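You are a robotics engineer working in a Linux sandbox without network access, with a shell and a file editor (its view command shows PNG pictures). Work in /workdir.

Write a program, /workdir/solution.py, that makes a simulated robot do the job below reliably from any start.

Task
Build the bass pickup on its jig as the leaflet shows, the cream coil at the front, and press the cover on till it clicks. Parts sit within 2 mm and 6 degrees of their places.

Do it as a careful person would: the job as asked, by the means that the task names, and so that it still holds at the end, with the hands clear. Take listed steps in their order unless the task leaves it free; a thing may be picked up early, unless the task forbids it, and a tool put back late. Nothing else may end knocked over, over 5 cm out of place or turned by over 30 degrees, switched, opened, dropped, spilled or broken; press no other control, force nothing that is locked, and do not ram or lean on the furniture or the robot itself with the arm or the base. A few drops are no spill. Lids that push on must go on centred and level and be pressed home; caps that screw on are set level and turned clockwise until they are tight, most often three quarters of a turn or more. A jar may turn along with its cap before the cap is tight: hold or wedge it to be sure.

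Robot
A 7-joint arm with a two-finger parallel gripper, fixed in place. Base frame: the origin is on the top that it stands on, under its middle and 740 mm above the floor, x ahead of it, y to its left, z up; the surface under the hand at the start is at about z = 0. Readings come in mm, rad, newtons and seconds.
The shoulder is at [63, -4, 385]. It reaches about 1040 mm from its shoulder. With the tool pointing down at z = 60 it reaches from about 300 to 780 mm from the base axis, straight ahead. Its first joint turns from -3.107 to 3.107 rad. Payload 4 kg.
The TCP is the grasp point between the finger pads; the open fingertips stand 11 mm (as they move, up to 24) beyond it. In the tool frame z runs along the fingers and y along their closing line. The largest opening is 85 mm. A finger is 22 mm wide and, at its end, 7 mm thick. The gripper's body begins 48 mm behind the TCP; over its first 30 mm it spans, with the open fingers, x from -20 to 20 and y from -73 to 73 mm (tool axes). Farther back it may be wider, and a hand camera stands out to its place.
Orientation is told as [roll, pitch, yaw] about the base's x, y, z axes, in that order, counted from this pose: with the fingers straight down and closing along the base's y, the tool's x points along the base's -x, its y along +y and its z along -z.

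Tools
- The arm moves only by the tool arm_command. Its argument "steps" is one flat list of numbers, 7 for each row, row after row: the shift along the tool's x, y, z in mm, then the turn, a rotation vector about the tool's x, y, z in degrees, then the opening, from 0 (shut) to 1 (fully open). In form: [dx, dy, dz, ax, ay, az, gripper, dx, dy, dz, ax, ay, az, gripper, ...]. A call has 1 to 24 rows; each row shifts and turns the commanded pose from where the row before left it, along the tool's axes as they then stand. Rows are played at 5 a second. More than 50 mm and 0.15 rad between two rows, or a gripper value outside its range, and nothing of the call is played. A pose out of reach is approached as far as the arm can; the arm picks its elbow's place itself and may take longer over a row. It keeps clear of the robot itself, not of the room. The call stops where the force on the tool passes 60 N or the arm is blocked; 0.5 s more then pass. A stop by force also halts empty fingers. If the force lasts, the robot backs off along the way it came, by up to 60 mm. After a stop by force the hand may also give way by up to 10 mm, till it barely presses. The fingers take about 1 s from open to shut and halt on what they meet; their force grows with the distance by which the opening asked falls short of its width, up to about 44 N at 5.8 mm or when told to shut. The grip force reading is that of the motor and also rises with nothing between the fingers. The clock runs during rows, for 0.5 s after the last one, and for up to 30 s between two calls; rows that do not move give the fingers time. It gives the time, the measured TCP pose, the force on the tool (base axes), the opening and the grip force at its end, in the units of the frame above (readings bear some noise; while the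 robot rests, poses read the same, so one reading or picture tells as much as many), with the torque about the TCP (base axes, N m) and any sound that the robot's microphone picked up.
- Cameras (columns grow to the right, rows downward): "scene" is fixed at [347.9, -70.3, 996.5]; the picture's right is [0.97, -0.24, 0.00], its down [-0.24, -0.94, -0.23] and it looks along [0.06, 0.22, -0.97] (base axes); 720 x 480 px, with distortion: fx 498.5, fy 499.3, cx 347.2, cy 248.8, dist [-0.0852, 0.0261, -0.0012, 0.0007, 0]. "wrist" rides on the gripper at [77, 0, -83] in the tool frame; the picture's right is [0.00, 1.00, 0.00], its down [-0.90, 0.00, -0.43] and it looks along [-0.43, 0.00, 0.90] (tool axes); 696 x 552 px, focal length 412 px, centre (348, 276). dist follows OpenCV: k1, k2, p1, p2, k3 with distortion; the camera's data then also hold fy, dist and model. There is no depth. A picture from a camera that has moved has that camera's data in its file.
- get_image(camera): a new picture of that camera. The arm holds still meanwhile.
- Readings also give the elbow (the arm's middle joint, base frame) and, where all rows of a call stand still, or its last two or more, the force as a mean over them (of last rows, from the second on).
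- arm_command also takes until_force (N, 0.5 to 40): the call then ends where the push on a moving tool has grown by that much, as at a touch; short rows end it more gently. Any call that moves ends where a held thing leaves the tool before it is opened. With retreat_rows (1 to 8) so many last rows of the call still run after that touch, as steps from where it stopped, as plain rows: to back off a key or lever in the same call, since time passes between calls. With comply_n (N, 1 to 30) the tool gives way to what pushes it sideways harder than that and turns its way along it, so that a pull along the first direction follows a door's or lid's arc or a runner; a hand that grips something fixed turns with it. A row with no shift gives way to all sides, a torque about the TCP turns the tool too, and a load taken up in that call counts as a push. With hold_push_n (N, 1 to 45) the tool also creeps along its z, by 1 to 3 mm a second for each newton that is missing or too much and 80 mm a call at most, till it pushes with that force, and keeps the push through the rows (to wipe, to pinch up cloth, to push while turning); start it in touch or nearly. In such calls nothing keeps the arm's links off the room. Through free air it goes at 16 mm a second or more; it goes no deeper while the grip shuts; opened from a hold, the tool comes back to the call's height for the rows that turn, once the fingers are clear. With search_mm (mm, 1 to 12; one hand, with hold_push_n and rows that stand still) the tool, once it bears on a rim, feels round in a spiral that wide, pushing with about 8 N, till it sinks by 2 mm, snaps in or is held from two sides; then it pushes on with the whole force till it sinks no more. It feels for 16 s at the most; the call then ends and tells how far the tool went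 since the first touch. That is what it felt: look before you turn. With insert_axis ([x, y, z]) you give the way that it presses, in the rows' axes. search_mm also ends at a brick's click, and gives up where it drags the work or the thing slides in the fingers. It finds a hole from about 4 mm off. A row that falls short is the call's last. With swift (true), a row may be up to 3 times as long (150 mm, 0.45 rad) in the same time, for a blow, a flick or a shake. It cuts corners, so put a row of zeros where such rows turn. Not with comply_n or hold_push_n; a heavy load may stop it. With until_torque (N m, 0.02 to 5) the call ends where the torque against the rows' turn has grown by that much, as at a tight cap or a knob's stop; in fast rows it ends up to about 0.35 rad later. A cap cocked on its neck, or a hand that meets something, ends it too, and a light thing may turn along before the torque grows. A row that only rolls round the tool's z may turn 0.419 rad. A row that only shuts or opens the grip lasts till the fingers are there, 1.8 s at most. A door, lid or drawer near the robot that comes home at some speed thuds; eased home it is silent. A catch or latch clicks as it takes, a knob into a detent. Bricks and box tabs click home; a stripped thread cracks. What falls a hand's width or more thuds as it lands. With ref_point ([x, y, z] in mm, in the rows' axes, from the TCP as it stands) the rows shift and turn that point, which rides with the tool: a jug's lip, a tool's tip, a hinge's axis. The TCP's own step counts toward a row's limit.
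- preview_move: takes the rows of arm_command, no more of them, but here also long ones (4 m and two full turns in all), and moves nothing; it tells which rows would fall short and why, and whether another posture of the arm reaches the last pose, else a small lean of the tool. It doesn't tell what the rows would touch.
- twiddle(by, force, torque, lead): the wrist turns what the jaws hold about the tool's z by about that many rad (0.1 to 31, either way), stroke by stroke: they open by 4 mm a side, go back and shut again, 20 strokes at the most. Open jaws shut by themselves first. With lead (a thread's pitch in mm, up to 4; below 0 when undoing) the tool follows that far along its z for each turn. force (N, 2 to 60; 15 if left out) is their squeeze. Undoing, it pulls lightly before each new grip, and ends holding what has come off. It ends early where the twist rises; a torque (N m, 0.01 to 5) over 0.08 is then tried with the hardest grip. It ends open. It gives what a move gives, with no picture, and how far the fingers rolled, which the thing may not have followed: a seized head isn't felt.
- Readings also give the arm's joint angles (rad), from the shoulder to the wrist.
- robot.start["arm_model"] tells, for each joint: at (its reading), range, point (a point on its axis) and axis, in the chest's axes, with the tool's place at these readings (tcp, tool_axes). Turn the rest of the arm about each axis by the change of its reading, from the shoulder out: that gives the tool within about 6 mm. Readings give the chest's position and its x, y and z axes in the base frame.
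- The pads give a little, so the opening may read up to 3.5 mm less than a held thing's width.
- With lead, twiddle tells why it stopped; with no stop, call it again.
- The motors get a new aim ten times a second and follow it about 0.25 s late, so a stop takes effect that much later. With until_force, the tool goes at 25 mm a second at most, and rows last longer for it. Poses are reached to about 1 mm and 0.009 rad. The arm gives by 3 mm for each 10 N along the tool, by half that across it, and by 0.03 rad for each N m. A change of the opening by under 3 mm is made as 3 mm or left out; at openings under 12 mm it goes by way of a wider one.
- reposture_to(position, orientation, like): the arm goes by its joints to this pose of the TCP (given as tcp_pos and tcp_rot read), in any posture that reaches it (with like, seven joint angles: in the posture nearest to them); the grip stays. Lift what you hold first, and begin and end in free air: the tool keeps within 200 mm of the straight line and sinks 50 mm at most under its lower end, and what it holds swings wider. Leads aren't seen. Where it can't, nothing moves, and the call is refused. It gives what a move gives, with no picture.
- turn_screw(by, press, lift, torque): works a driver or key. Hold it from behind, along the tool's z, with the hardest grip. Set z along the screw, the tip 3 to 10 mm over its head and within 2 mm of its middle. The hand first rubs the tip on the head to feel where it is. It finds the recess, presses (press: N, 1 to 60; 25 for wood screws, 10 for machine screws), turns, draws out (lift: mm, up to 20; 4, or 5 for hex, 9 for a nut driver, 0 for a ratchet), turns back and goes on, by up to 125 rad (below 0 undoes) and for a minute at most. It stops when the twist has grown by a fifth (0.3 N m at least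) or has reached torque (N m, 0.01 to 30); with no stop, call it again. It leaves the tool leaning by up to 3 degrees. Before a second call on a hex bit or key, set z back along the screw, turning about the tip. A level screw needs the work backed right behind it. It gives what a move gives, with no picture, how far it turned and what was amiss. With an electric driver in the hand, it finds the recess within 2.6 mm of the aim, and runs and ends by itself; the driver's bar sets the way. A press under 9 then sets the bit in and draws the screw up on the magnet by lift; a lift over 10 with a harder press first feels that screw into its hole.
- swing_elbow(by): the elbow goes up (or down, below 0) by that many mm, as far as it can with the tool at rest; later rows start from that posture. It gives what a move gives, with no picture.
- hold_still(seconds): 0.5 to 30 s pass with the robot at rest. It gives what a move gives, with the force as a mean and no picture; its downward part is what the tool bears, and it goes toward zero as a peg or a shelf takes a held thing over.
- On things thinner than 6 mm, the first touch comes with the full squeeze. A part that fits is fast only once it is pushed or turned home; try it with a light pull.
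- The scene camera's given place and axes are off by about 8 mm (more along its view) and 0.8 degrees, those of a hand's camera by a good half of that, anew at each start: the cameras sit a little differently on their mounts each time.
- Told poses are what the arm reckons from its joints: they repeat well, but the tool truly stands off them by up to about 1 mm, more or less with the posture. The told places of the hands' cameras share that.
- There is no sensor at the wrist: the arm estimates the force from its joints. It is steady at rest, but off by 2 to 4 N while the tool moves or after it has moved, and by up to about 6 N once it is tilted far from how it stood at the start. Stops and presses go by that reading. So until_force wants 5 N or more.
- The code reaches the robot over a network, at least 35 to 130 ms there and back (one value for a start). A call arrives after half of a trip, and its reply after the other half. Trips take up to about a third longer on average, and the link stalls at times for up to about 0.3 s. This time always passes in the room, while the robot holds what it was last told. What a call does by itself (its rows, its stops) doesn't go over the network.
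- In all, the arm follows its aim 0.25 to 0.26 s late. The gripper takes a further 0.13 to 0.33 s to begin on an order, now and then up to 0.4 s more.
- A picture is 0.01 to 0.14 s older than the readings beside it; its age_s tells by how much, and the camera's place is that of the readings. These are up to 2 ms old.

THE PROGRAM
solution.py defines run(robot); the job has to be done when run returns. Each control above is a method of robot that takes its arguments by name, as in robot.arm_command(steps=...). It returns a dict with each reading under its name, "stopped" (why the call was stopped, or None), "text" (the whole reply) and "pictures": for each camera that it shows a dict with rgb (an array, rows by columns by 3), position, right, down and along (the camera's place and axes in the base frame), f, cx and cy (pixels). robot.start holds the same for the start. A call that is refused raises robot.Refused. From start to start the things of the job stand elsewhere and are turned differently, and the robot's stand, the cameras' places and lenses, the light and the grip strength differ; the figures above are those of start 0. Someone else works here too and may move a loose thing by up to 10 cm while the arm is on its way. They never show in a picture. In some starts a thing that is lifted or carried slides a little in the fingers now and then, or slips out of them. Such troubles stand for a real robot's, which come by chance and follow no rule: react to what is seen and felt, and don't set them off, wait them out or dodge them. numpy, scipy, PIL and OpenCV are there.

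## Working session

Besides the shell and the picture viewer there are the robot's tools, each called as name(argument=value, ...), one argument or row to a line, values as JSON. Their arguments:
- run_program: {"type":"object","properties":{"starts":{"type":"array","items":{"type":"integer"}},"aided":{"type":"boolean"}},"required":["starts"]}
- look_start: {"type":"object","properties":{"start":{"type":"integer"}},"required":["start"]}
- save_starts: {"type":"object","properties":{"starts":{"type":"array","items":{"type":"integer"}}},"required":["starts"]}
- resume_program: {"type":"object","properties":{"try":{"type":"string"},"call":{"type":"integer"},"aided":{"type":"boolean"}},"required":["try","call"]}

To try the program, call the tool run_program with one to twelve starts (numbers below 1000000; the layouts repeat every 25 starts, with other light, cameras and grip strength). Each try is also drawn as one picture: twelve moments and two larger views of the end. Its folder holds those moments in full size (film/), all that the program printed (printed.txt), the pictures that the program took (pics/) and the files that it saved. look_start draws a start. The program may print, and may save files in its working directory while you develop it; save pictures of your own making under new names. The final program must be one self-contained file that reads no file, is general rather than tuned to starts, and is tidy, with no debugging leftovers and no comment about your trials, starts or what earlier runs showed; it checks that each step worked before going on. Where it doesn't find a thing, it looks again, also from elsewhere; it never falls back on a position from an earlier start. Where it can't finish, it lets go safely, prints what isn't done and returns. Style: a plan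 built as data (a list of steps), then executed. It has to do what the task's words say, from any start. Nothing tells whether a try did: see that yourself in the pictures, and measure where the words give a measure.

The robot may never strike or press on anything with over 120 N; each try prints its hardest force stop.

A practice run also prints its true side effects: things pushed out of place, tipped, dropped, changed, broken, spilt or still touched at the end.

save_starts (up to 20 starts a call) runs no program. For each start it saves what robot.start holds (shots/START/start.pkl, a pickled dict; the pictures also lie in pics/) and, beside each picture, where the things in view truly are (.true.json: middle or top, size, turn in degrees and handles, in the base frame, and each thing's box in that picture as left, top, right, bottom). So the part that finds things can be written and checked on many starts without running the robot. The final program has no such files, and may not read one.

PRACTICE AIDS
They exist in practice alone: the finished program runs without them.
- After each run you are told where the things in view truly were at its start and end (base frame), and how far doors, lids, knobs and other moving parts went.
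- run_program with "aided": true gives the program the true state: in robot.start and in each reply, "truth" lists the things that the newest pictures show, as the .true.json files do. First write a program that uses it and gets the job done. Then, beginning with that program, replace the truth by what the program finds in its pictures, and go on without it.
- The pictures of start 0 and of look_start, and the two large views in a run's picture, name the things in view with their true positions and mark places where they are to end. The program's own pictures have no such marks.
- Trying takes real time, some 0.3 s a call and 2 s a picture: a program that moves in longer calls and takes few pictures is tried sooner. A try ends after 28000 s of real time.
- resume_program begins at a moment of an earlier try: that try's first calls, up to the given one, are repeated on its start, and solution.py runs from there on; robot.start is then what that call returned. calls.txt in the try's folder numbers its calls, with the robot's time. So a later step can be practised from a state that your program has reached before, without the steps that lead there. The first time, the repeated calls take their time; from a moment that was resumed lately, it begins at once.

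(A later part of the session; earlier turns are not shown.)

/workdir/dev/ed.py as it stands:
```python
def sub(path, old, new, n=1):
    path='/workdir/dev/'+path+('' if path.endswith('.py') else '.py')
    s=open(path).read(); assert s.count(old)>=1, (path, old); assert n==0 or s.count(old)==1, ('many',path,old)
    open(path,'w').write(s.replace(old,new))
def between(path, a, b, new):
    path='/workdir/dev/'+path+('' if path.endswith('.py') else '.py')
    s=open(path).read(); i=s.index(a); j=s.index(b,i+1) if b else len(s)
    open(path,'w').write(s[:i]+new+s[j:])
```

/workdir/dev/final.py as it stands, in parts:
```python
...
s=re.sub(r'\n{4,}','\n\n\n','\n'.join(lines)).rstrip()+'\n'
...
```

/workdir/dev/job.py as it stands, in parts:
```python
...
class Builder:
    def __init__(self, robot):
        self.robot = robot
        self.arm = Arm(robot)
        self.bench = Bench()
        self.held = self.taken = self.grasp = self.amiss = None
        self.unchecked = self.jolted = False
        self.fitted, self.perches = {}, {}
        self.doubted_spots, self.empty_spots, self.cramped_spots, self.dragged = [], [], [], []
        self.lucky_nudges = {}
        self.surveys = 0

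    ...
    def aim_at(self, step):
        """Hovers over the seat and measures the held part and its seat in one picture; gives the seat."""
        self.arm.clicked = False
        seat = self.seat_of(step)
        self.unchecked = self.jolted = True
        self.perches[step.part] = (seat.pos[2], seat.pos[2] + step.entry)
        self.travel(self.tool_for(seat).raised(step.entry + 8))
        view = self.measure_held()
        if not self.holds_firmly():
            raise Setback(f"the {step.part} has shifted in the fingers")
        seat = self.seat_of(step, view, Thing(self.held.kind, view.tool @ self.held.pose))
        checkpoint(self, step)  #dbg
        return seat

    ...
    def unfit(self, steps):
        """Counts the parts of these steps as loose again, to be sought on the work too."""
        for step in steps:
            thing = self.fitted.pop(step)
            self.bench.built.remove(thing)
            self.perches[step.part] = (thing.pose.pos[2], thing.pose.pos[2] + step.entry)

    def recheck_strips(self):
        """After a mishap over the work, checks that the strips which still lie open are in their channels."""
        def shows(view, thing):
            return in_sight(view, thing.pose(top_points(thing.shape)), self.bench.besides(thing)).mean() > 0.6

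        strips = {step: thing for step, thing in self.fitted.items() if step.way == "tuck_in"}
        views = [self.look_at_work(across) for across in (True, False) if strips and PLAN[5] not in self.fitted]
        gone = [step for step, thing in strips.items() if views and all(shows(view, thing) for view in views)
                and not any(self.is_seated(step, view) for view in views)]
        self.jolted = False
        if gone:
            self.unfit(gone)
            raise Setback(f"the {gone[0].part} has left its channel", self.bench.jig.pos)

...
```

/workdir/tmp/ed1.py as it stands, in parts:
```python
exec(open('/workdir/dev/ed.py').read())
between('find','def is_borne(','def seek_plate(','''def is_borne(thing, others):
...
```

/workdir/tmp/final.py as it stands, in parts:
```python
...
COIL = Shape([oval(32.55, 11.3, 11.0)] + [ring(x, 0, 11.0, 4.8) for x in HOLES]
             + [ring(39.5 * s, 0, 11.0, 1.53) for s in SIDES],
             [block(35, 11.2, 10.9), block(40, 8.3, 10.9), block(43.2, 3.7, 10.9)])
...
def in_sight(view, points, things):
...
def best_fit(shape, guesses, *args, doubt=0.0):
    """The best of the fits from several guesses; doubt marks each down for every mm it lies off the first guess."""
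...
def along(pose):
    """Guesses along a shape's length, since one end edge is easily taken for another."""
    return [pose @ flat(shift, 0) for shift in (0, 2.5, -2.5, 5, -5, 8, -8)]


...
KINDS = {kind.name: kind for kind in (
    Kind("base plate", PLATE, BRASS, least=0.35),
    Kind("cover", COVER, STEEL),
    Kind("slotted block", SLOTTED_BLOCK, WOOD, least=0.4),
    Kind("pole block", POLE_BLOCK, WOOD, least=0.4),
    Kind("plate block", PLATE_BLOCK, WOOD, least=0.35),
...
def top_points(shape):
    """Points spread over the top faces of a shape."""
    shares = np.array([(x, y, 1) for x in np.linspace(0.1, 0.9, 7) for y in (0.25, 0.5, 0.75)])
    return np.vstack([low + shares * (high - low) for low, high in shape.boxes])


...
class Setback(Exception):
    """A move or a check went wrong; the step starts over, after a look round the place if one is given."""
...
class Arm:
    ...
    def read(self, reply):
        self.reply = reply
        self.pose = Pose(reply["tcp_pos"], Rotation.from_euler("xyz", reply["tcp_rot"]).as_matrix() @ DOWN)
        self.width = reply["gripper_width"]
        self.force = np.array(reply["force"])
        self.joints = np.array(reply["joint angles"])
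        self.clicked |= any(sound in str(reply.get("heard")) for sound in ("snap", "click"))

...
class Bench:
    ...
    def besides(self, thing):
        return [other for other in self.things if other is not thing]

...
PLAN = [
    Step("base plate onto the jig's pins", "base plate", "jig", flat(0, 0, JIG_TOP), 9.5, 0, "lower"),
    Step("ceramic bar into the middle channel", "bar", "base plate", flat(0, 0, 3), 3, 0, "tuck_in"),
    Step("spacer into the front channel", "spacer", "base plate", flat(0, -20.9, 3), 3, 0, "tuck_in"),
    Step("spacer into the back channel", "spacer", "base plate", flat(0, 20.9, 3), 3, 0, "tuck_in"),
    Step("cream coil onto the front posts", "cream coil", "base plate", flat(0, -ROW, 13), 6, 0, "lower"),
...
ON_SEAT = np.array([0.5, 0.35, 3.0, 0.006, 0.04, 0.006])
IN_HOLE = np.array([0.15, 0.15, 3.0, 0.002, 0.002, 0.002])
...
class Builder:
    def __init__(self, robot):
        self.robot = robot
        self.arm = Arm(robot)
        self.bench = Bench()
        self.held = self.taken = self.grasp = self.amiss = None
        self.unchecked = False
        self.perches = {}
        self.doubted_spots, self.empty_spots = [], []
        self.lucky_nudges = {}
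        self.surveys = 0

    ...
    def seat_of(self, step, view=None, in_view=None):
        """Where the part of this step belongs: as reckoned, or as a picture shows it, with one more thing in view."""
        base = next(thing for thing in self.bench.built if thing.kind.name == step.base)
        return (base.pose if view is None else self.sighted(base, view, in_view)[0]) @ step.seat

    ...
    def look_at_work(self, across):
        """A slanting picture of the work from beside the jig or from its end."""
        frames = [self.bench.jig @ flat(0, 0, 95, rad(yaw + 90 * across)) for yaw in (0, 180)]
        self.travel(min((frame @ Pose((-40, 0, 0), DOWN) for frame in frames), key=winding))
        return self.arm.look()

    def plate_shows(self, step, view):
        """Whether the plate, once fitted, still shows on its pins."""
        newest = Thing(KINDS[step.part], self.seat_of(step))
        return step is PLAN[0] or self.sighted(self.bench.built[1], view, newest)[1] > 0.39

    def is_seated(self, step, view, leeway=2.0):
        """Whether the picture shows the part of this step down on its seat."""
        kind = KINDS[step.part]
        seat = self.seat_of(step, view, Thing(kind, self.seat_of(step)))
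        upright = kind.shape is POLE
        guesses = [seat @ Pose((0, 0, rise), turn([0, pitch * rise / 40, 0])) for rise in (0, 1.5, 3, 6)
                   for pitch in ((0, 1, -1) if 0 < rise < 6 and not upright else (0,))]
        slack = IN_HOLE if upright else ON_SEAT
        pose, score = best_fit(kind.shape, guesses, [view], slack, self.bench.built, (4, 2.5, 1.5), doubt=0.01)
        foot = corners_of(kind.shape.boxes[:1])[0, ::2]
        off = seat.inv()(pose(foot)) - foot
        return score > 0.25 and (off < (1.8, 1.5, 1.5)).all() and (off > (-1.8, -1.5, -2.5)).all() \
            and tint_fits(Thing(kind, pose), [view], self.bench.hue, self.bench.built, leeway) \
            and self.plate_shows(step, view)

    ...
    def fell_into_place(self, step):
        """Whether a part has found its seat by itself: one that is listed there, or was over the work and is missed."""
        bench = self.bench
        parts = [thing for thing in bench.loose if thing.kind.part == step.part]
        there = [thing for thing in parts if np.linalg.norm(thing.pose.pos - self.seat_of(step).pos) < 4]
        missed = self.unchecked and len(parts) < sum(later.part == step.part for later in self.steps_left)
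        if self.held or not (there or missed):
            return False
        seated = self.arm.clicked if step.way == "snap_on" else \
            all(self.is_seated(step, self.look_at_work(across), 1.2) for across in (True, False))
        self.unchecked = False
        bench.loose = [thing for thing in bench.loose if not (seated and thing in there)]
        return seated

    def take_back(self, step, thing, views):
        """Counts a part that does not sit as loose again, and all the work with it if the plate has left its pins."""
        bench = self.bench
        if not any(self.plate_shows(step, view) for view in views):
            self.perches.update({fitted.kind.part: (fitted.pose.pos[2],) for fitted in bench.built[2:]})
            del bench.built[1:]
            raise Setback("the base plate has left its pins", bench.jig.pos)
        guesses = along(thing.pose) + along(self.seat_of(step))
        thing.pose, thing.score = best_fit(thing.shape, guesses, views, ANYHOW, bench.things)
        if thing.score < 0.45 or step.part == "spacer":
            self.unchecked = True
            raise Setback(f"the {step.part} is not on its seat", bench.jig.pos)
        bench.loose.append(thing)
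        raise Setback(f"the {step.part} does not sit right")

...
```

```bash
cd /workdir && cat dev/shapes.py dev/find.py dev/fit.py
```

```text
# ---------------------------------------------------------------- the things, in mm, each about the middle of its foot

HOLES = (-28.5, -9.5, 9.5, 28.5)
ROW = 11.65
JIG_TOP = 25.6


def slab(hx, hy, top, *more_edges):
    edges = [rectangle(hx, hy, top, least=8), rectangle(hx, hy, 0.0, 1, least=8), *more_edges]
    return Shape(edges, [block(hx, hy, top)])


JIG = Shape([rectangle(79.8, 47.8, 11.4), rectangle(62.7, 18.7, JIG_TOP), rectangle(62.7, 18.7, 11.4, 1)]
            + [ring(56 * s, 0, 35.0, 1.17) for s in SIDES],
            [block(79.8, 47.8, 11.4), block(62.7, 18.7, JIG_TOP)] + [block(1.8, 1.8, 34.5, x=56 * s) for s in SIDES],
            [rod(56 * s, 0, 2.52, JIG_TOP, 32.5) for s in SIDES])

PLATE = Shape([rectangle(47.5, 27.3, 2.7), rectangle(47.5, 27.3, 0.0, 1), rectangle(44.0, 25.0, 5.9),
               rectangle(41.08, 5.38, 5.9), rectangle(41.08, 5.38, 2.95, -1)]
              + [rectangle(41.08, 3.0, 5.9, y=20.9 * s) for s in SIDES]
              + [ring(56 * s, 0, 2.95, 2.72) for s in SIDES]
              + [stroke((63 * s, -8, 2.95), (63 * s, 8, 2.95), pitch=1.5) for s in SIDES]
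              + [stroke((48 * s, 8.04 * t, 2.95), (63 * s, 8.04 * t, 2.95), pitch=1.5) for s, t in QUARTERS]
              + [ring(x, ROW * s, 5.9, 4.97) for x in HOLES for s in SIDES],
              [block(47.5, 27.3, 2.7), block(63, 8, 2.7), block(43.8, 24.8, 2.9)]
              + [block(43.8, 6.2, 5.7, y=ROW * s) for s in SIDES]
              + [block(1.3, 1.3, 19, x=39.5 * s, y=ROW * t) for s, t in QUARTERS],
              [rod(39.5 * s, ROW * t, 1.29, 6.0, 16.0) for s, t in QUARTERS])

COIL = Shape([oval(32.55, 11.3, 11.0)] + [ring(x, 0, 11.0, 4.8) for x in HOLES]
             + [ring(39.5 * s, 0, 11.0, 1.53) for s in SIDES],
             [block(35, 11.2, 10.9), block(40, 8.3, 10.9), block(43.2, 3.7, 10.9)])

COIL_ON_EDGE = Shape([moved(oval(32.55, radius, y, 0.5), Pose((0, 0, 11.3), turn([s * math.pi / 2, 0, 0])))
                      for s in SIDES for radius, y in ((11.3, 5.5), (10.8, 4.2))]
                     + [stroke((43.0 * s, -4, 13.5), (43.0 * s, 4, 13.5), least=8) for s in SIDES],
                     [block(36, 4.1, 21.5), block(42.5, 5.3, 13, 9)], outline=rectangle(42, 4.4, 21.0))

COVER = Shape([rectangle(46.7, 27.3, 23.0), rectangle(42.5, 21.9, 23.0), rectangle(46.7, 27.3, 0.0, 1)],
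              [block(46.6, 2.6, 22.9, y=24.6 * s) for s in SIDES] + [block(2.0, 27.2, 22.9, x=44.6 * s) for s in SIDES])

POLE = Shape([ring(0, 0, 23.0, 3.9, pitch=1.0), ring(0, 0, 22.15, 4.75, side=0.5),
              ring(0, 0, 0.85, 4.75, side=1, pitch=1.2)],
             [block(4.3, 1.8, 22.1), block(1.8, 4.3, 22.1), block(3.3, 3.3, 22.1), block(2.7, 2.7, 22.9)],
             [rod(0, 0, 4.75, 0.8, 22.2)])
LAID_POLE = {s: Pose((-11.5 * s, 0, 4.75), turn([0, s * math.pi / 2, 0])) for s in SIDES}
LYING_POLE = Shape([moved(ring(0, 0, 22.15, 4.75, side=0.5, pitch=1.0), LAID_POLE[s]) for s in SIDES],
                   [block(10.5, 3.3, 8.05, 1.45), block(10.5, 1.5, 9.2)],
                   [(np.array([-10.7, 0, 4.75]), np.array([10.7, 0, 4.75]), 4.75)],
                   rectangle(11.5, 4.75, 4.75, pitch=1.5))

BAR = slab(40.5, 4.95, 10.0)
SPACER = slab(40.4, 2.42, 10.0)
FLAT_SPACER = slab(40.4, 4.95, 4.9)
LEANING_SPACER = Shape([moved(rectangle(40.4, half, rise, least=8), Pose((0, 0, 2.3), turn([rad(roll), 0, 0])))
                        for half, rise, roll in ((4.95, 2.45, -28), (2.45, 4.95, 62), (2.45, 4.95, -118))],
                       [block(40.3, 3.5, 3.0), block(40.3, 1.5, 5.0, y=-2)], outline=rectangle(40.4, 5.5, 2.0))
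SLOTTED_BLOCK = slab(52, 46, 12.0, rectangle(41, 5.5, 12.0))
POLE_BLOCK = slab(64, 34, 16.0)
PLATE_BLOCK = slab(50, 18, 16.0)
TRAY = slab(62.5, 52.5, 22.0)
SLOTS = {SLOTTED_BLOCK: (-34, 0, 34), PLATE: (-20.9, 0, 20.9)}
LEAFLET_FOOT = Shape([stroke((-190, 0, 1), (190, 0, 1))])


# ---------------------------------------------------------------- telling things apart

class Kind:
    """One way a thing may lie: its shape, its tint against the table's, how many there are, the heights at which to
    seek it and the least score that counts. A toppled thing names the part that it is."""

    def __init__(self, name, shape, tint, count=1, heights=(0,), least=0.5, part=None):
        self.name, self.shape, self.tint = name, shape, tint
        self.count, self.heights, self.least = count, heights, least
        self.part = part or name
        self.toppled = part is not None
        self.spread = SPREADS.get(tint, (0.1, 0.15, 0.5))


class Thing:
    def __init__(self, kind, pose, score=1.0):
        self.kind, self.shape, self.pose, self.score = kind, kind.shape, pose, score
        self.failed_grasps = []


WOOD, MAPLE = (0.25, 0.37, 0.25), (0.16, 0.29, 0.55)
STEEL, BRASS, COPPER = (0.06, 0.08, 0.3), (0.24, 0.68, 0.1), (0.68, 0.85, -0.1)
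SPREADS = {STEEL: (0.15, 0.22, 2.0), BRASS: (0.1, 0.15, 2.0), COPPER: (0.25, 0.35, 2.0)}
ANY_REST = (0, 9, 12, 15)
KINDS = {kind.name: kind for kind in (
    Kind("base plate", PLATE, BRASS, least=0.35),
    Kind("cover", COVER, STEEL),
    Kind("slotted block", SLOTTED_BLOCK, WOOD, least=0.4),
    Kind("pole block", POLE_BLOCK, WOOD, least=0.4),
    Kind("plate block", PLATE_BLOCK, WOOD, least=0.35),
    Kind("tray", TRAY, (0.87, 0.09, -0.2), least=0.2),
    Kind("cream coil", COIL, (0.10, 0.22, 0.5), heights=ANY_REST, least=0.35),
    Kind("black coil", COIL, (0.07, 0.05, -0.65), heights=ANY_REST, least=0.35),
    Kind("bar", BAR, (0.04, 0.02, -0.45), heights=ANY_REST, least=0.4),
    Kind("spacer", SPACER, MAPLE, count=2, heights=ANY_REST),
    Kind("pole piece", POLE, STEEL, count=8, heights=ANY_REST, least=0.38),
    Kind("lying pole piece", LYING_POLE, STEEL, count=8, heights=ANY_REST, least=0.42, part="pole piece"),
    Kind("flat spacer", FLAT_SPACER, MAPLE, count=2, heights=(0, 12, 15), least=0.52, part="spacer"),
    Kind("leaning spacer", LEANING_SPACER, MAPLE, count=2, heights=(12,), least=0.5, part="spacer"),
    Kind("cream coil on edge", COIL_ON_EDGE, COPPER, heights=ANY_REST, least=0.4, part="cream coil"),
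    Kind("black coil on edge", COIL_ON_EDGE, COPPER, heights=ANY_REST, least=0.4, part="black coil"))}


def table_tint(view, hue):
    """The table's tint in this picture: the hue is the camera's own, the brightness changes with the exposure."""
    tints = tint_of(view.image[::6, ::6][view.clear[::6, ::6] > 0])
    off = np.linalg.norm(tints[:, :2] - hue, axis=1)
    return np.r_[hue, np.median(tints[off <= max(0.035, np.quantile(off, 0.03)), 2])]


def top_points(shape):
    """Points spread over the top faces of a shape."""
    shares = np.array([(x, y, 1) for x in np.linspace(0.1, 0.9, 7) for y in (0.25, 0.5, 0.75)])
    return np.vstack([low + shares * (high - low) for low, high in shape.boxes])


def nearest_views(views, pose, count=4):
    showing = [view for view in views if view.shows(pose.pos[None])[0]]
    return sorted(showing, key=lambda view: np.linalg.norm(view.camera.pos - pose.pos))[:count]


def tint_fits(thing, views, hue, others, leeway=1.0):
    points = thing.pose(top_points(thing.shape))
    tints = [view.tints_at(points[seen][None])[0] - table_tint(view, hue)
             for view in views for seen in [in_sight(view, points, others)] if seen.any()]
    if not tints:
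        return False
    return np.linalg.norm((np.median(np.vstack(tints), 0) - thing.kind.tint) / thing.kind.spread) < leeway


def overlaps(thing, other):
    points = other.pose.inv()(thing.pose(top_points(thing.shape) * (1, 1, 0.4 if thing.kind.tint is WOOD else 0.7)))
    margin = np.array([1.5, 1.5, 8 if thing.kind.part == other.kind.part else -0.5])
    return inside(other.shape.boxes, points, margin).mean() > 0.2


def is_borne(thing, others):
    """Whether the table or another thing lies right under it."""
    under = thing.pose(top_points(thing.shape) * (1, 1, 0)) - 1.5 * UP
    return under[:, 2].min() < 1.5 or any(
        inside(other.shape.boxes, other.pose.inv()(under), 1.0).any() for other in others)


def lies_in_slot(thing, others):
    for other in others:
        local = other.pose.inv() @ thing.pose
        if abs(local.pos[0]) < 8 and abs(wrap(local.yaw, math.pi)) < 0.08 \
                and any(abs(local.pos[1] - y) < 4.5 for y in SLOTS.get(other.shape, ())):
            return True
    return False


def seek_plate(kind, chart, hue, others):
    """The plate may lean on something: fits it to the brass-coloured patch from a range of tilts."""
    brass = chart.blend(10.0, lambda image, _: tint_of(image)[..., 1] - hue[1] > 0.5) + np.zeros(chart.size)
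    patches = ndimage.label(ndimage.gaussian_filter(brass, 2) > 0.4)[0]
    sizes = np.bincount(patches.ravel())[1:] * chart.cell ** 2
    for label in np.flatnonzero((sizes > 2000) & (sizes < 12000)):
        points = chart.ground[patches == label + 1, :2]
        x, y = np.linalg.eigh(np.cov(points.T))[1][:, 1]
        middle = flat(*points.mean(0), 0, math.atan2(y, x))
        views = nearest_views(chart.views, middle)
        tilts = [(0, 0), (0, 14), (0, -14), (22, 0), (-22, 0)] + [(16 * t, 12 * s) for s, t in QUARTERS]
        guesses = [middle @ Pose((0, 0, 12 if any(tilt) else 4), turn(np.radians([*tilt, 0]))) for tilt in tilts]
        if views:
            pose = best_fit(PLATE, guesses, views, ANYHOW, others, (14, 10, 7, 5, 4, 2.5, 1.5))[0]
            shifted = [pose @ flat(dx, dy) for dx, dy in ((0, 0), (7, 0), (-7, 0), (15, 0), (-15, 0), (0, 4), (0, -4))]
            yield Thing(kind, *best_fit(PLATE, shifted, views, ANYHOW, others))


def refine(shape, guess, views, slack, others, least):
    """Fits a shape from a level guess; where that fits poorly, it may lie tilted, with one end on something."""
    if shape is LEANING_SPACER:
        ways = [guess @ flat(0, y, 0, yaw) for y in (0, 2, -2) for yaw in (0, math.pi)]
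        guess, slack = best_fit(shape, ways, views, slack + ROLLING, others, (4, 2.5))[0], slack + ROLLING
    pose, score = fit(shape, guess, views, slack, others, (4, 2.5, 1.5))
    if score > 0.7 * least and shape in (BAR, SPACER, FLAT_SPACER, LEANING_SPACER):
        pose, score = best_fit(shape, along(pose), views, slack, others, (2.5, 1.5))
    if 0.5 * least < score < 0.7 and len(views) > 1 and shape in (BAR, SPACER, FLAT_SPACER, COIL, COVER):
        ways = [guess @ Pose(rot=turn([0, pitch, 0])) for pitch in (0.14, -0.14)]
        tilted, better = best_fit(shape, ways, views, PROPPED, others)
        if better - 0.15 > score:
            return tilted, better - 0.15
    return flat(*pose.pos, pose.yaw), score


def seek_level(kind, chart, others, plausible, heights, slack=LEVEL_REST):
    if kind.shape is POLE:
        guesses = [guess for z in heights for guess in chart.search(POLE, (z,), 1, 40, 6.0)]
    else:
        guesses = chart.search(kind.shape, heights, 45, 200, 3.0 if kind.part == "spacer" else 6.0)
    for score, guess in guesses:
        if score > 0.6 * kind.least and plausible(Thing(kind, guess)):
            pose, agreement = refine(kind.shape, guess, nearest_views(chart.views, guess), slack, others, kind.least)
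            yield Thing(kind, pose, (score + agreement) / 2)


def find_things(chart, hue, known, wanted, perches):
    """The things that a chart's pictures show besides the known ones, at places that are wanted.

    perches gives, for a part's name, further heights at which to seek it.
    """
    things = list(known)

    def plausible(thing):
        return wanted(thing.pose.pos) and not any(overlaps(thing, other) for other in things) \
            and (thing.shape is not LEANING_SPACER or lies_in_slot(thing, things)) \
            and tint_fits(thing, nearest_views(chart.views, thing.pose), hue, things)

    def missing(kind):
        return sum(thing.kind.part == kind.part for thing in things) < kind.count

    def merit(thing):
        return thing.score - thing.kind.least - 0.25 * (thing.shape is not PLATE and not is_borne(thing, things))

    for part in dict.fromkeys(kind.part for kind in KINDS.values()):
        seen = [thing for kind in KINDS.values() if kind.part == part and missing(kind)
                for thing in (seek_plate(kind, chart, hue, things) if kind.shape is PLATE
                              else seek_level(kind, chart, things, plausible, kind.heights + perches.get(part, ())))]
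        for thing in sorted(seen, key=merit, reverse=True):
            if missing(thing.kind) and merit(thing) > 0 and plausible(thing):
                things.append(thing)
    return things[len(known):]


IN_HAND = np.array([[2.0, 0.25, 1.2], [0.004, 0.05, 0.004]])
BY_POSTS = np.array([[2.0, 0.25, 1.2], [0.004, 0.05, 0.02]])


def find_in_hand(thing, view, width):
    """Where a picture shows the held thing, in the tool's frame, and how well; the pads leave it three freedoms."""
    fingers = Thing(Kind("fingers", Shape([np.zeros((0, 9))], finger_boxes(width - 1.2)), None), view.tool)
    slack = np.sqrt(np.square(BY_POSTS if thing.shape is PLATE else IN_HAND) @ np.square(thing.pose.rot)).ravel()
    guesses = [view.tool @ thing.pose.shifted((guess.pos - thing.pose.pos) * (1, 0, 1) + (0, 0, slide))
               for slide in (0, 3, 6, 9, -3) for guess in along(thing.pose)]
    pose, score = best_fit(thing.shape, guesses, [view.unmasked()], slack, [fingers], doubt=0.018)
    return view.tool.inv() @ pose, score


def find_again(thing, view, hue, others):
    """The thing as a close picture shows it at or near the place where it was, or None."""
    def plausible(seen):
        return np.linalg.norm(seen.pose.pos - thing.pose.pos) < 12 and tint_fits(seen, [view], hue, others)

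    askew = thing.shape is PLATE or thing.pose.tilt > 0.03
    seen = []
    if askew or thing.shape in (FLAT_SPACER, LEANING_SPACER):
        nearby = best_fit(thing.shape, along(thing.pose), [view], AS_BEFORE, others, doubt=0.01 if askew else 0.04)
        seen.append(Thing(thing.kind, *nearby))
    if not askew:
        chart = Chart([view], flat(*thing.pose.pos[:2]), 66, 66, 0.8)
        seen += seek_level(thing.kind, chart, others, plausible, (thing.pose.pos[2],), AS_BEFORE)
    trace('again', thing.kind.name, [(round(s.score, 2), pp(s.pose), plausible(s)) for s in sorted(seen, key=lambda s: -s.score)[:2]])  #dbg
    good = [one for one in seen if one.score > thing.kind.least and plausible(one)]
    return max(good, key=lambda one: one.score, default=None)


def in_sight(view, points, things):
    seen = view.shows(points)
    for thing in things:
        into = thing.pose.inv()
        if np.linalg.norm(into(points[0])) < thing.shape.reach + 160:
            seen &= ~hidden_by(thing.shape.boxes, into(points), into(view.camera.pos))
    return seen


def match(view, shape, pose, others, reach):
    """Compares the edges of a shape with a picture.

    Gives, for each edge point in sight, how its place in the picture changes with the shape's pose (6 columns)
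    and with the camera's (6 more), how far off it is in pixels, and how clear the edge is.
    """
    eye = pose.inv()(view.camera.pos)
    local, tangents = shape.seen_from(eye)
    points = pose(local)
    seen = ~hidden_by(shape.boxes, local, eye) & in_sight(view, points, others) if len(local) else np.zeros(0, bool)
    if not seen.any():
        return np.zeros((0, 12)), np.zeros(0), np.zeros(0)
    normal, miss, clarity = view.edges_near(points[seen], tangents[seen] @ pose.rot.T, reach)
    ahead = view.camera.inv()(points[seen])
    gain = np.c_[normal, -np.sum(normal * ahead[:, :2], 1) / ahead[:, 2]] * view.focal[0] / ahead[:, 2:]
    own = gain @ view.camera.rot.T @ pose.rot
    return np.c_[own, np.cross(local[seen], own), -gain, -np.cross(ahead, gain)], miss, clarity


def solve(matches, reach, slack, strayed):
    """The step that best explains the matches, with outliers played down, and how well they then agree (0 to 1)."""
    slopes, miss, clarity = map(np.concatenate, zip(*matches))
    slopes, stiffness = slopes[:, :len(slack)], 1 / np.square(slack)
    step = np.zeros(len(slack))
    for scale in np.geomspace(reach, 0.3 * reach, 5):
        weight = clarity / (1 + ((miss - slopes @ step) / scale) ** 2) ** 2 / scale ** 2 / 4
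        step = np.linalg.solve(slopes.T * weight @ slopes + np.diag(stiffness),
                               slopes.T @ (weight * miss) - stiffness * strayed)
    return step, np.sum(clarity * np.exp(-((miss - slopes @ step) / 0.9) ** 2)) / (len(miss) + 5)


def stepped(pose, step):
    return pose @ Pose(step[:3], turn(step[3:6]))


ON_TABLE = np.array([20, 20, 0.6, 0.002, 0.002, 0.3])
AS_BEFORE = np.array([20, 20, 0.15, 0.002, 0.002, 0.3])
LEVEL_REST = np.array([20, 20, 2.0, 0.002, 0.002, 0.3])
ROLLING = np.array([0, 0, 0, 0.15, 0, 0])
PROPPED = np.array([20, 20, 10, 0.06, 0.3, 0.3])
ANYHOW = np.array([20, 20, 10, 0.3, 0.3, 0.3])


def fit(shape, pose, views, slack=ON_TABLE, others=(), reaches=(7, 4, 2.5, 1.5)):
    """Moves a pose till the shape's edges lie on those in the pictures; slack limits each of its six freedoms."""
    strayed, score = np.zeros(6), 0.0
    for reach in reaches:
        step, score = solve([match(view, shape, pose, others, reach) for view in views], reach, slack, strayed)
        pose, strayed = stepped(pose, step), strayed + step
    return pose, score


def best_fit(shape, guesses, *args, doubt=0.0):
    """The best of the fits from several guesses; doubt marks each down for every mm it lies off the first guess."""
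    ends = corners_of(shape.boxes[:1])[0]

    def merit(result):
        return result[1] - doubt * np.linalg.norm(result[0](ends) - guesses[0](ends), axis=1).mean()
    return max((fit(shape, guess, *args) for guess in guesses), key=merit)


def along(pose):
    """Guesses along a shape's length, since one end edge is easily taken for another."""
    return [pose @ flat(shift, 0) for shift in (0, 2.5, -2.5, 5, -5, 8, -8)]


def calibrate(jig, mount, views, height_slack=1.0):
    """Finds the jig's pose together with the way the wrist camera sits on its mount."""
    slack = np.array([30, 30, height_slack, 0.002, 0.002, 0.2, 8, 8, 8, 0.012, 0.012, 0.012])
    strayed = np.zeros(12)
    for reach in (20, 14, 9, 6, 4, 2.5, 1.5, 1.5):
        step, score = solve([match(view, JIG, jig, (), reach) for view in views], reach, slack, strayed)
        jig, mount, strayed = stepped(jig, step), stepped(mount, step[6:]), strayed + step
        for view in views:
            view.camera = view.tool @ mount
    return jig, mount, score
```

```bash
cd /workdir && cat dev/arm.py dev/rs.py dev/x2.py dev/x4.py dev/x5.py dev/x6.py dev/inj.py dev/lib.py dev/head.txt; cat dev/st.sh dev/t2.sh
```

```text
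# ---------------------------------------------------------------- moving the arm

class Setback(Exception):
    """A move or a check went wrong; the step starts over, after a look round the place if one is given."""

    def __init__(self, reason, place=None):
        super().__init__(reason)
        self.place = place


def rows_along(curve, step=42.0):
    """Cuts a curve of poses, given for 0 to 1, into rows that the arm accepts."""
    count = 1
    while True:
        poses = [curve(k / count) for k in range(count + 1)]
        moves = [a.inv() @ b for a, b in zip(poses, poses[1:])]
        excess = max(max(np.linalg.norm(move.pos) / step, np.linalg.norm(rotvec(move.rot)) / 0.14) for move in moves)
        if excess <= 1.0001:
            return poses[1:]
        count = math.ceil(count * excess)


def line(start, goal, step=42.0):
    change = np.r_[goal.pos - start.pos, rotvec(goal.rot @ start.rot.T)]
    return rows_along(lambda share: start.nudged(change * share), step)


def through(poses, step):
    return [pose for start, goal in zip(poses, poses[1:]) for pose in line(start, goal, step)]


def sweep(start, goal, last_joint, bow):
    """A path that never winds the wrist past its end: straight for bow 0, round the first joint for bow 1."""
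    first, last = polar(start), polar(goal)
    first[5] = last_joint - math.pi + wrap(first[5] - last_joint + math.pi)
    last[0] = first[0] + wrap(last[0] - first[0])

    def curve(share):
        values = first + (last - first) * share
        pos = bow * from_polar(*values).pos + (1 - bow) * (start.pos + (goal.pos - start.pos) * share)
        return from_polar(*polar(Pose(pos, DOWN))[:3], *values[3:])
    return rows_along(curve)


class Arm:
    def __init__(self, robot):
        self.robot = robot
        self.opening = FULL_OPENING
        self.clicked = False
        self.read(robot.start)
        self.aim, self.lately = self.pose, self.pose.pos
        self.mount = self.pose.inv() @ camera_of(robot.start["pictures"]["wrist"])

    def read(self, reply):
        self.reply = reply
        self.pose = Pose(reply["tcp_pos"], Rotation.from_euler("xyz", reply["tcp_rot"]).as_matrix() @ DOWN)
        self.width = reply["gripper_width"]
        self.force = np.array(reply["force"])
        self.joints = np.array(reply["joint angles"])
        self.clicked |= any(sound in str(reply.get("heard")) for sound in ("snap", "click"))

    def play(self, path, **options):
        """Sends a path as rows, and tells whether the arm got to its end. A number in it sets the opening.

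        `lately` keeps the place a few rows back, since a loss is noticed only that much later.
        """
        for first in range(0, len(path), 24):
            steps, trail = [], [self.aim.pos]
            for item in path[first:first + 24]:
                pose = item if isinstance(item, Pose) else self.aim
                self.opening = self.opening if pose is item else min(item, FULL_OPENING)
                move = self.aim.inv() @ pose
                steps += [*move.pos, *np.degrees(rotvec(move.rot)), self.opening / FULL_OPENING]
                self.aim = pose
                trail.append(pose.pos)
            self.read(self.robot.arm_command(steps=[float(value) for value in steps], **options))
            self.lately = trail[max(0, np.linalg.norm(np.array(trail) - self.pose.pos, axis=1).argmin() - 3)]
            if self.reply["stopped"] or np.linalg.norm(self.pose.pos - self.aim.pos) > 25:
                trace('   short', self.reply['stopped'], self.pose.pos - self.aim.pos, self.joints) if not options else None  #dbg
                turned = np.abs(np.reshape(steps, (-1, 7))[:, 3:6]).max() > 0.5
                self.aim = Pose(self.pose.pos, self.pose.rot if turned else self.aim.rot)
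                self.opening = min(self.width, FULL_OPENING) if self.opening else 0.0
                return False
        return True

    def move(self, path):
        if not self.play(path):
            raise Setback("the arm was stopped on its way")

    def glide(self, path):
        """Moves through free air, and draws the aim toward where the arm has come to rest."""
        self.move(path + path[-1:])
        shift, twist = self.pose.pos - self.aim.pos, rotvec(self.pose.rot @ self.aim.rot.T)
        self.aim = self.aim.nudged(np.r_[0.7 * shift, 0.5 * twist])

    def feel(self, path, force):
        """Follows a straight path till the tool touches something."""
        start, way = self.aim, unit(path[-1].pos - self.aim.pos)
        if not self.play(path, until_force=force):
            self.aim = start.shifted(way * ((self.pose.pos - start.pos) @ way))

    def relaxed(self):
        """The aim at which the tool stays where it is and presses on nothing."""
        return Pose(self.pose.pos, self.aim.rot)

    def raise_elbow(self):
        """Brings the elbow back up where it has drifted sideways."""
        upright = posture(self.pose)
        sag = 0 if upright is None else SHOULDER_HEIGHT + UPPER_ARM * math.cos(upright[1]) - self.reply["elbow"][2]
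        if sag > 25:
            self.read(self.robot.swing_elbow(by=float(sag)))
            self.aim = self.pose

    def unflip(self):
        """Brings a wrist that has flipped over back to its usual posture; for free air only."""
        self.read(self.robot.reposture_to(position=self.reply["tcp_pos"], orientation=self.reply["tcp_rot"],
                                          like=posture(self.pose).tolist()))
        self.aim = self.pose

    def look(self):
        reply = self.robot.get_image(camera="wrist")
        LOG.append(dict(cam='wrist', jpg=None, pic={k: v for k, v in reply['pictures']['wrist'].items()}, reply={k: v for k, v in self.reply.items() if k != 'pictures'}, truth=reply.get('truth'), mount=(self.mount.pos, self.mount.rot)))  #dbg
        trace('  pic', len(LOG) - 1, 't', self.reply['time'])  #dbg
        return View(reply["pictures"]["wrist"], self.pose, self.mount, self.width)


def restore(robot, path):
    s = pickle.load(open(path, 'rb'))
    robot.start['pictures'] = robot.get_image(camera='wrist')['pictures']
    robot = Spy(robot)
    b = Builder(robot)
    P = lambda p: None if p is None else Pose(*p)
    T = lambda ts: [Thing(KINDS.get(n) or Kind("jig", JIG, WOOD), P(p)) for n, p in ts]
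    b.bench.jig, b.bench.leaflet, b.bench.hue = P(s['jig']), P(s['leaflet']), s['hue']
    b.bench.leaflet_half = LEAFLET_HALF + 10
    b.arm.mount, b.arm.aim, b.arm.opening = P(s['mount']), P(s['aim']), s['opening']
    b.bench.loose, b.bench.built = T(s['loose']), T(s['built'])
    b.held = (T(s['held']) or [None])[0]
    g = s['grasp']
    b.grasp = g and Grasp(P(g[0]), P(g[1]), KINDS[g[2]], *g[3:])
    robot.n = int(path.split('_')[-1][:-4])
    return b, s['step'], P(s['tool'])

def run(robot):
    builder, k, tool = restore(robot, STATE)
    step = PLAN[k]
    builder.held = None
    if SEATED:
        builder.bench.built.append(Thing(KINDS[step.part], builder.seat_of(step)))
    builder.arm.aim = builder.arm.pose
    builder.amiss = np.array(PLACE, float)
    try:
        builder.recover()
        globals().update(TRIES=10)
        for _ in range(STEPS):
            if not builder.persist(builder.do_next_step):
                trace('FAILED'); break
        builder.persist(builder.withdraw)
    except Exception:
        import traceback; trace(traceback.format_exc())
    pickle.dump(LOG, open('log.pkl', 'wb'))
STATE, SEATED, PLACE, STEPS = '/workdir/runs/039_start206/state_109.pkl', True, (900, -372, 0), 1
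TRIES = 3  #dbg
PLAN = PLAN[:5]  #dbg
PLAN = PLAN[:4]  #dbg
TRIES = 6
_rng = np.random.default_rng()
def _mk(y, out1, out2, d1, d2, d3):
    return [(-2.0, y, 5.5, 1, 1), (-2.0, y, -0.3, 1, 1), (3.5, y, -0.3, 1, 1), (3.5, y, -0.8, 1, 0),
            (1.0, out1, d1, 1, 0), (0.5, out2, d2, 0, 0), (0, 0, d3, 0, 0)]
VAR = dict(A=_mk(-1.6, 3.5, 3.0, -1.5, -2.0, -3.5), B=_mk(-2.7, 3.5, 3.0, -1.5, -2.0, -3.5), C=_mk(-2.7, 2.4, 2.0, -1.5, -2.0, -3.0))
_tuck = Builder.tuck_in
_n = [0]
class _Stop(Exception): pass
def tuck_exp(self, step, seat):
    global TUCK
    while step is PLAN[3] and _n[0] < 24:
        _n[0] += 1
        v = 'ABC'[_n[0] % 3]; TUCK = VAR[v]
        e = (_rng.normal(0, .6), _rng.choice([1.2, -1.2, 0.6]), _rng.choice([.6, -.6]))
        def stop(*a): raise _Stop()
        self.let_go = self.give_up_hold = stop
        try: _tuck(self, step, seat @ flat(e[0], e[1], 0, rad(e[2])))
        except _Stop: pass
        finally: del self.let_go, self.give_up_hold
        r = self.robot.get_image(camera='wrist')
        tr = [(t['name'][-6:], round(t['centre'][2]), t['tilt']) for t in r['truth'] if 'spacer' in t['name'] or 'base plate' in t['name']]
        trace('EXP', v, np.array(e), 'w', self.arm.width, 'dz %.1f' % (self.arm.pose.pos[2] - self.tool_for(seat).pos[2]), 'tip %.1f' % (self.held.pose.inv()((0, 0, tip_reach(5)))[2]), 'pitch %.0f' % math.degrees(self.held.pose.tilt), self.arm.force, tr)
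        if self.arm.width < EMPTY: raise Setback('lost')
        rest = self.arm.relaxed()
        self.arm.move([rest, rest, *line(rest, rest.raised(11), 4.0)])
        seat = self.aim_at(step)
    TUCK = VAR['B']
    return _tuck(self, step, seat)
Builder.tuck_in = tuck_exp
_take, _aim = Builder.take, Builder.aim_at  #dbg
_rng = np.random.default_rng()  #dbg
_P = {'base plate': .5, 'bar': .4, 'spacer': .3, 'cream coil': .5, 'black coil': .4, 'pole piece': .15, 'cover': .5}  #dbg
_Q = {'bar': .3, 'spacer': .3, 'black coil': .3}  #dbg
_n = {}  #dbg
def take_inj(self, thing, grasp):  #dbg
    part = thing.kind.part  #dbg
    if not grasp.direct or _n.get(part, 0) >= 2 or _rng.random() > _P[part]:  #dbg
        return _take(self, thing, grasp)  #dbg
    global lifted  #dbg
    keep = lifted  #dbg
    h = _rng.uniform(22, 55)  #dbg
    lifted = lambda tool: [tool.raised(12), tool.raised(h).nudged(np.r_[0, 0, 0, _rng.normal(0, 0.05, 2), 0])]  #dbg
    try: _take(self, thing, grasp)  #dbg
    finally: lifted = keep  #dbg
    _n[part] = _n.get(part, 0) + 1  #dbg
    trace('INJ', part, round(h))  #dbg
    self.arm.move([max(12.5, grasp.width + 5)] * 2)  #dbg
    self.arm.move([self.arm.aim.raised(20)])  #dbg
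    raise Setback("the arm was stopped on its way")  #dbg
def aim_inj(self, step):  #dbg
    if _n.get(step.part, 0) >= 2 or _rng.random() > _Q.get(step.part, 0):  #dbg
        return _aim(self, step)  #dbg
    _n[step.part] = _n.get(step.part, 0) + 1  #dbg
    def glide(path):  #dbg
        k = _rng.integers(1, len(path) + 1)  #dbg
        self.arm.move(path[:k] + [max(12.5, self.grasp.width + 5)] * 2)  #dbg
        trace('INJ carry', step.part, np.round(self.bench.jig.inv()(self.arm.pose.pos)))  #dbg
        self.arm.move(path[k - 1:k + 3])  #dbg
        raise Setback("the arm was stopped on its way")  #dbg
    self.arm.glide = glide  #dbg
    try: return _aim(self, step)  #dbg
    finally: del self.arm.glide  #dbg
Builder.take, Builder.aim_at = take_inj, aim_inj  #dbg
import pickle,sys,time,json,glob,os
MODS=open('/workdir/dev/ORDER').read().split()
exec(compile(''.join(open(f'/workdir/dev/{n}.py').read() for n in MODS),'/workdir/tmp/all.py','exec'))
open('/workdir/tmp/all.py','w').write(''.join(open(f'/workdir/dev/{n}.py').read() for n in MODS))
np.set_printoptions(precision=2,suppress=True,linewidth=170)
def trace(*a): print(*a)
def overlay(view,items,zoom=2,pad=25,gamma=1,full=False):
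    pts=[];
    for sh,pose in items:
        p,t=sh.seen_from(pose.inv()(view.camera.pos)); p=pose(p); pts.append(view.project(p[view.shows(p)]))
    uv=np.vstack(pts) if pts else np.zeros((0,2))
    if full or not len(uv): lo=np.array([0,0]); hi=np.array([696,552])
    else: lo=np.maximum(uv.min(0)-pad,0).astype(int); hi=(uv.max(0)+pad).astype(int)
    im=cv2.resize(view.rgb[lo[1]:hi[1],lo[0]:hi[0],::-1],None,fx=zoom,fy=zoom,interpolation=cv2.INTER_CUBIC)
    im=(255*(im/255.)**gamma).astype(np.uint8)
    for u in (uv-lo+.5)*zoom-.5: cv2.circle(im,tuple(np.round(u*16).astype(int)),14 if zoom>1.5 else 8,(255,0,255),-1,cv2.LINE_AA,4)
    return im
def sheet(ims,cols,out='/workdir/tmp/a.png'):
    h=max(i.shape[0] for i in ims);w=max(i.shape[1] for i in ims)
    ims=[cv2.copyMakeBorder(i,0,h-i.shape[0],0,w-i.shape[1],0) for i in ims]
    while len(ims)%cols: ims.append(np.zeros_like(ims[0]))
    cv2.imwrite(out,np.vstack([np.hstack(ims[i:i+cols]) for i in range(0,len(ims),cols)]))
def pp(p): return '(%.2f %.2f %.2f | %.2f %.2f %.2f)'%(*p.pos,*np.degrees(Rotation.from_matrix(p.rot).as_euler('xyz')))
def tool_of(r): return Pose(r["tcp_pos"], Rotation.from_euler("xyz", r["tcp_rot"]).as_matrix() @ DOWN)
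def views(run):
    run=f'/workdir/runs/{run}' if os.path.isdir(f'/workdir/runs/{run}') else glob.glob(f'/workdir/runs/{run}*')[0]
    L=pickle.load(open(run+'/log.pkl','rb')); m=Pose(*L[-1]['mount'])
    old=np.linalg.norm(m.pos)<50
    V=[View(l['pic'],tool_of(l['reply']),CAMERA@m if old else m,l['reply']['gripper_width']) for l in L]
    if old:
        g=pickle.load(open(sorted(glob.glob(run+'/state_*.pkl'))[0],'rb'))['jig']
        jig,m,sc=calibrate(Pose(*g),CAMERA@m,[v for v in V[:19] if v.shows(g[0][None])[0]])
        for v in V: v.camera=v.tool@m
        L[0]['jig']=jig; L[0]['score']=sc
    else: L[0]['jig']=Pose(*pickle.load(open(sorted(glob.glob(run+'/state_*.pkl'))[0],'rb'))['jig'])
    L[0]['run']=run; L[0]['mount']=m
    return V,L
def state(L,n=None):
    f=sorted(glob.glob(L[0]['run']+'/state_*.pkl'),key=lambda p:int(p.split('_')[-1][:-4]))
    return pickle.load(open(f[0] if n is None else L[0]['run']+f'/state_{n}.pkl','rb'))
def crop(view,pos,half=60,zoom=3,gamma=1,items=()):
    c=view.project(np.array(pos,float)); lo=np.clip(c-half,0,[696-2*half,552-2*half]).astype(int); hi=lo+2*half
    im=cv2.resize(view.rgb[lo[1]:hi[1],lo[0]:hi[0],::-1],None,fx=zoom,fy=zoom,interpolation=cv2.INTER_CUBIC)
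    im=(255*(im/255.)**gamma).astype(np.uint8)
    for sh,pose in items:
        p,t=sh.seen_from(pose.inv()(view.camera.pos))
        for u in (view.project(pose(p))-lo+.5)*zoom-.5: cv2.circle(im,tuple(np.round(u*16).astype(int)),12,(255,0,255),-1,cv2.LINE_AA,4)
    return im
def truth(l,*names): return [(t['name'],t['centre'],t.get('turn'),t.get('size')) for t in l['truth'] or [] if any(n in t['name'] for n in names)]
def P6(x,y,z,a,b,c): return Pose((x,y,z),Rotation.from_euler('xyz',[a,b,c],degrees=True).as_matrix())
def offline(L,n=None):
    """a Builder without robot, from checkpoint n"""
    s=state(L,n); b=Builder.__new__(Builder); b.bench=Bench(); P=lambda p: None if p is None else Pose(*p)
    T=lambda ts:[Thing(KINDS.get(n) or Kind("jig",JIG,WOOD),P(p)) for n,p in ts]
    b.bench.jig,b.bench.leaflet,b.bench.hue=P(s['jig']),P(s['leaflet']),s['hue']; b.bench.leaflet_half=222; b.empty_spots=[]; b.perches={}
    b.bench.loose,b.bench.built=T(s['loose']),T(s['built'])
    d=L[0]['jig']@b.bench.built[0].pose.inv()
    for t in b.bench.things: t.pose=d@t.pose
    b.bench.jig=flat(*L[0]['jig'].pos,L[0]['jig'].yaw)
    return b,PLAN[s['step']],s
def events(L,word):
    pic=ck=None
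    for line in open(L[0]['run']+'/trace.txt'):
        if line.startswith('  pic'): pic=int(line.split()[1])
        if line.startswith('  ckpt'): ck=int(line.split()[1])
        if line.startswith(word): yield pic,ck,line.strip()
"""Builds a bass pickup on its jig: base plate, ceramic bar, spacers, coils, pole pieces and cover.

PLAN lists the parts in the leaflet's order, each with its seat. The wrist camera is calibrated on the jig, and all
things are found by matching edge models to its pictures. For every step the part is found again from close by,
grasped, measured in the fingers together with its seat, put in by touch, and then checked in a picture or by its
click. A step that goes wrong starts over after a new look round.

Lengths are in mm, forces in N and angles in rad, in the robot's base frame unless said otherwise.
"""
#!/bin/bash
# st.sh RUNPREFIX : one block per start with the troubles
for d in /workdir/runs/$1*; do f=$d/trace.txt; echo "== $(basename $d) done $(grep -c DONE $f) pecks $(grep -c peck $f) t $(grep DONE $f | tail -1 | awk '{print $(NF-2)}')"
grep 'SETBACK\|LOST\|Error\|blocked\|astray\|   !\|INJ\|thud' $f | grep -v "held thing left\|arm was stopped" | sed 's/; the commanded pose.*one//; s/SETBACK//; s/  */ /g' | cut -c1-${W:-70} | uniq -c | sed 's/^ *1 //; s/^ *//' | head -${N:-12} | tr '\n' ';'; echo; done
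#!/bin/bash
# t2.sh RUN FROM_DONE [TO_DONE]: trace between two DONE counts, terse
f=$(ls -d /workdir/runs/$1* | head -1)/trace.txt
awk -v a=$2 -v b=${3:-$2} '/^DONE/{n++} n>=a && n<=b' $f | awk '/^  pic/{p=$2; next} {print (p!=""? "#" p " ":"") $0; p=""}' | grep -v "${X:-ckpt\|  base\|  held\|seated\|  peck\|tucked\|  push\|arm was stopped}" | grep -v "stock ${S:-NONE}" | sed 's/; the commanded pose.*one//; s/np.float64//g; s/np.True_//g; s/np.False_/F/g; s/\([0-9]\)\.\([0-9]\)[0-9]\([ )]\)/\1.\2\3/g; s/-0\.0\([ )]\)/0\1/g; s/\([ (]\)0\.0\([ )]\)/\10\2/g; s/\([ (]\)0\.0\([ )]\)/\10\2/g; s/  */ /g; s/ held (.*) \([0-9.]* [0-9.]* [TF]\).*/ \1/; s/pole piece/pole/; s/SETBACK/!!/' | cut -c1-${W:-120}
```

```bash
cd /workdir && cat > tmp/e.py <<'EOF'
exec(open('/workdir/dev/ed.py').read())
sub('job','''        self.unchecked = self.jolted = False
        self.fitted, self.perches = {}, {}
''','''        self.jolted = False
        self.fitted, self.perches, self.unchecked = {}, {}, set()
''')
sub('job','''        self.unchecked = self.jolted = True
''','''        self.jolted = True
        self.unchecked.add(step)
''')
sub('job','''        self.unchecked = False
        return seated, views''','''        self.unchecked.discard(step)
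        return seated, views''')
sub('job','''        missed = self.unchecked and len(parts)''','''        missed = step in self.unchecked and len(parts)''')
sub('job','''        self.unchecked = False
        bench.loose = [''','''        self.unchecked.discard(step)
        bench.loose = [''')
sub('job','''            self.unchecked = True
''','''            self.unchecked.add(step)
''')
sub('job','''        slack = IN_HOLE if upright else ON_SEAT
        pose, score = best_fit(kind.shape, guesses, [view], slack, self.bench.built, (4, 2.5, 1.5), doubt=0.01)
''','''        slack = IN_HOLE if upright else ON_SEAT
        others = [thing for thing in self.bench.built if thing is not self.fitted.get(step)]
        pose, score = best_fit(kind.shape, guesses, [view], slack, others, (4, 2.5, 1.5), doubt=0.01)
''')
sub('job','''self.bench.hue, self.bench.built, leeway) \\
            and self.plate_shows(step, view)''','''self.bench.hue, others, leeway) and self.plate_shows(step, view)''')
between('job','    def recheck_strips(self):','        guesses = along(thing.pose) + along(self.seat_of(step))','''    def check_plate(self, step, views):
        """Counts all the work as loose again if the plate has left its pins."""
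        if not any(self.plate_shows(step, view) for view in views):
            self.unfit(list(self.fitted))
            raise Setback("the base plate has left its pins", self.bench.jig.pos)

    def has_left(self, step, view):
        """Whether a picture has a free sight of a fitted part's seat, and does not show the part there."""
        thing = self.fitted[step]
        free = in_sight(view, thing.pose(top_points(thing.shape)), self.bench.besides(thing)).mean() > 0.6
        return free and not self.is_seated(step, view)

    def recheck_strips(self):
        """After a mishap over the work, checks that the strips are still in their channels, unless coils hide them."""
        strips = [step for step in self.fitted if step.way == "tuck_in"]
        if strips and any(KINDS[step.part].shape is COIL for step in self.steps_left):
            views = [self.look_at_work(across) for across in (True, False)]
            gone = [step for step in strips if all(self.has_left(step, view) for view in views)]
            if gone:
                self.check_plate(gone[0], views)
                self.unfit(gone)
                raise Setback(f"the {gone[0].part} has left its channel", self.bench.jig.pos)
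        self.jolted = False

    def take_back(self, step, thing, views):
        """Counts a part that does not sit as loose again."""
        bench = self.bench
        self.check_plate(step, views)
''')
sub('x2',"    builder.arm.aim = builder.arm.pose\n","    builder.fitted = dict(zip(PLAN, builder.bench.built[1:]))\n    builder.arm.aim = builder.arm.pose\n")
sub('lib',"    return b,PLAN[s['step']],s","    b.fitted=dict(zip(PLAN,b.bench.built[1:]))\n    return b,PLAN[s['step']],s")
EOF
python tmp/e.py && python dev/final.py tmp/final_b.py; sed -n 1,98p dev/core.py
```

```text
unused run 1780
unused numpy 18
unused lower 1580
unused tuck_in 1584
unused snap_on 1599
1789 lines; long: 1
1180                     and not any(bench.hits(body + shift * gone / distance, 0, mover) for gone in range(distance, 0, -7)):
import contextlib
import copy
import functools
import itertools
import math
from collections import namedtuple

import cv2
import numpy as np
from scipy import fft, ndimage
from scipy.spatial.transform import Rotation

rad = math.radians
UP = np.array([0.0, 0.0, 1.0])
DOWN = np.diag([-1.0, 1.0, -1.0])
SIDES = (1, -1)
QUARTERS = [(s, t) for s in SIDES for t in SIDES]


def turn(vector):
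    return Rotation.from_rotvec(vector).as_matrix()


def turn_z(angle):
    return turn([0.0, 0.0, angle])


def rotvec(matrix):
    return Rotation.from_matrix(matrix).as_rotvec()


def unit(vector):
    return vector / np.maximum(np.linalg.norm(vector, axis=-1, keepdims=True), 1e-9)


def wrap(angle, period=2 * math.pi):
    return (angle + period / 2) % period - period / 2


class Pose:
    """A rigid frame: `a @ b` chains frames, `a(points)` maps points out of the frame."""

    def __init__(self, pos=(0, 0, 0), rot=None):
        self.pos = np.array(pos, float)
        self.rot = np.eye(3) if rot is None else np.array(rot, float)

    def __matmul__(self, other):
        return Pose(self(other.pos), self.rot @ other.rot)

    def __call__(self, points):
        return np.asarray(points, float) @ self.rot.T + self.pos

    def inv(self):
        return Pose(-self.rot.T @ self.pos, self.rot.T)

    def shifted(self, shift):
        return Pose(self.pos + shift, self.rot)

    def raised(self, height):
        return self.shifted(UP * height)

    def nudged(self, step):
        return Pose(self.pos + step[:3], turn(step[3:]) @ self.rot)

    @property
    def yaw(self):
        return math.atan2(self.rot[1, 0], self.rot[0, 0])

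    @property
    def tilt(self):
        return math.acos(min(1.0, abs(self.rot[2, 2])))


def flat(x, y, z=0.0, yaw=0.0):
    return Pose((x, y, z), turn_z(yaw))

import pickle, time  #dbg
LOG = []  #dbg
def trace(*a):  #dbg
    with open('trace.txt', 'a') as f: print(*a, file=f)  #dbg
def pp(p): return '(%.2f %.2f %.2f | %.2f %.2f %.2f)' % (*p.pos, *np.degrees(Rotation.from_matrix(p.rot).as_euler('xyz')))  #dbg
np.set_printoptions(precision=2, suppress=True, linewidth=200)  #dbg
class Spy:  #dbg
    def __init__(self, robot): self.robot, self.n, self.start, self.Refused = robot, 0, robot.start, robot.Refused  #dbg
    def __getattr__(self, name):  #dbg
        def call(**k):  #dbg
            r = getattr(self.robot, name)(**k); self.n += 1  #dbg
            extra = [l for l in r['text'].split('\n') if l.split(':')[0] not in r or l.startswith('sound')] if name != 'get_image' else []  #dbg
            if r.get('heard'): trace('   heard', self.n, r['heard'])  #dbg
            if extra or (r['stopped'] and 'as much as was asked' not in r['stopped']): trace('   !', self.n, r.get('time'), r['stopped'], [l for l in extra if l != r['stopped']], {a: b for a, b in r.items() if 'search' in a or 'sound' in a})  #dbg
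            return r  #dbg
        return call  #dbg
def checkpoint(b, step, tool=None):  #dbg
    P = lambda p: None if p is None else (p.pos, p.rot)  #dbg
    T = lambda ts: [(t.kind.name, P(t.pose)) for t in ts if t]  #dbg
    g = getattr(b, 'grasp', None)  #dbg
    pickle.dump(dict(jig=P(b.bench.jig), leaflet=P(b.bench.leaflet), hue=b.bench.hue, mount=P(b.arm.mount), aim=P(b.arm.aim), opening=b.arm.opening, loose=T(b.bench.loose), built=T(b.bench.built), held=T([b.held]), grasp=g and (P(g.tool), P(g.held), g.kind.name, *g[3:]), step=PLAN.index(step), tool=P(tool)), open('state_%d.pkl' % b.robot.n, 'wb'))  #dbg
    trace('  ckpt', b.robot.n)  #dbg
```

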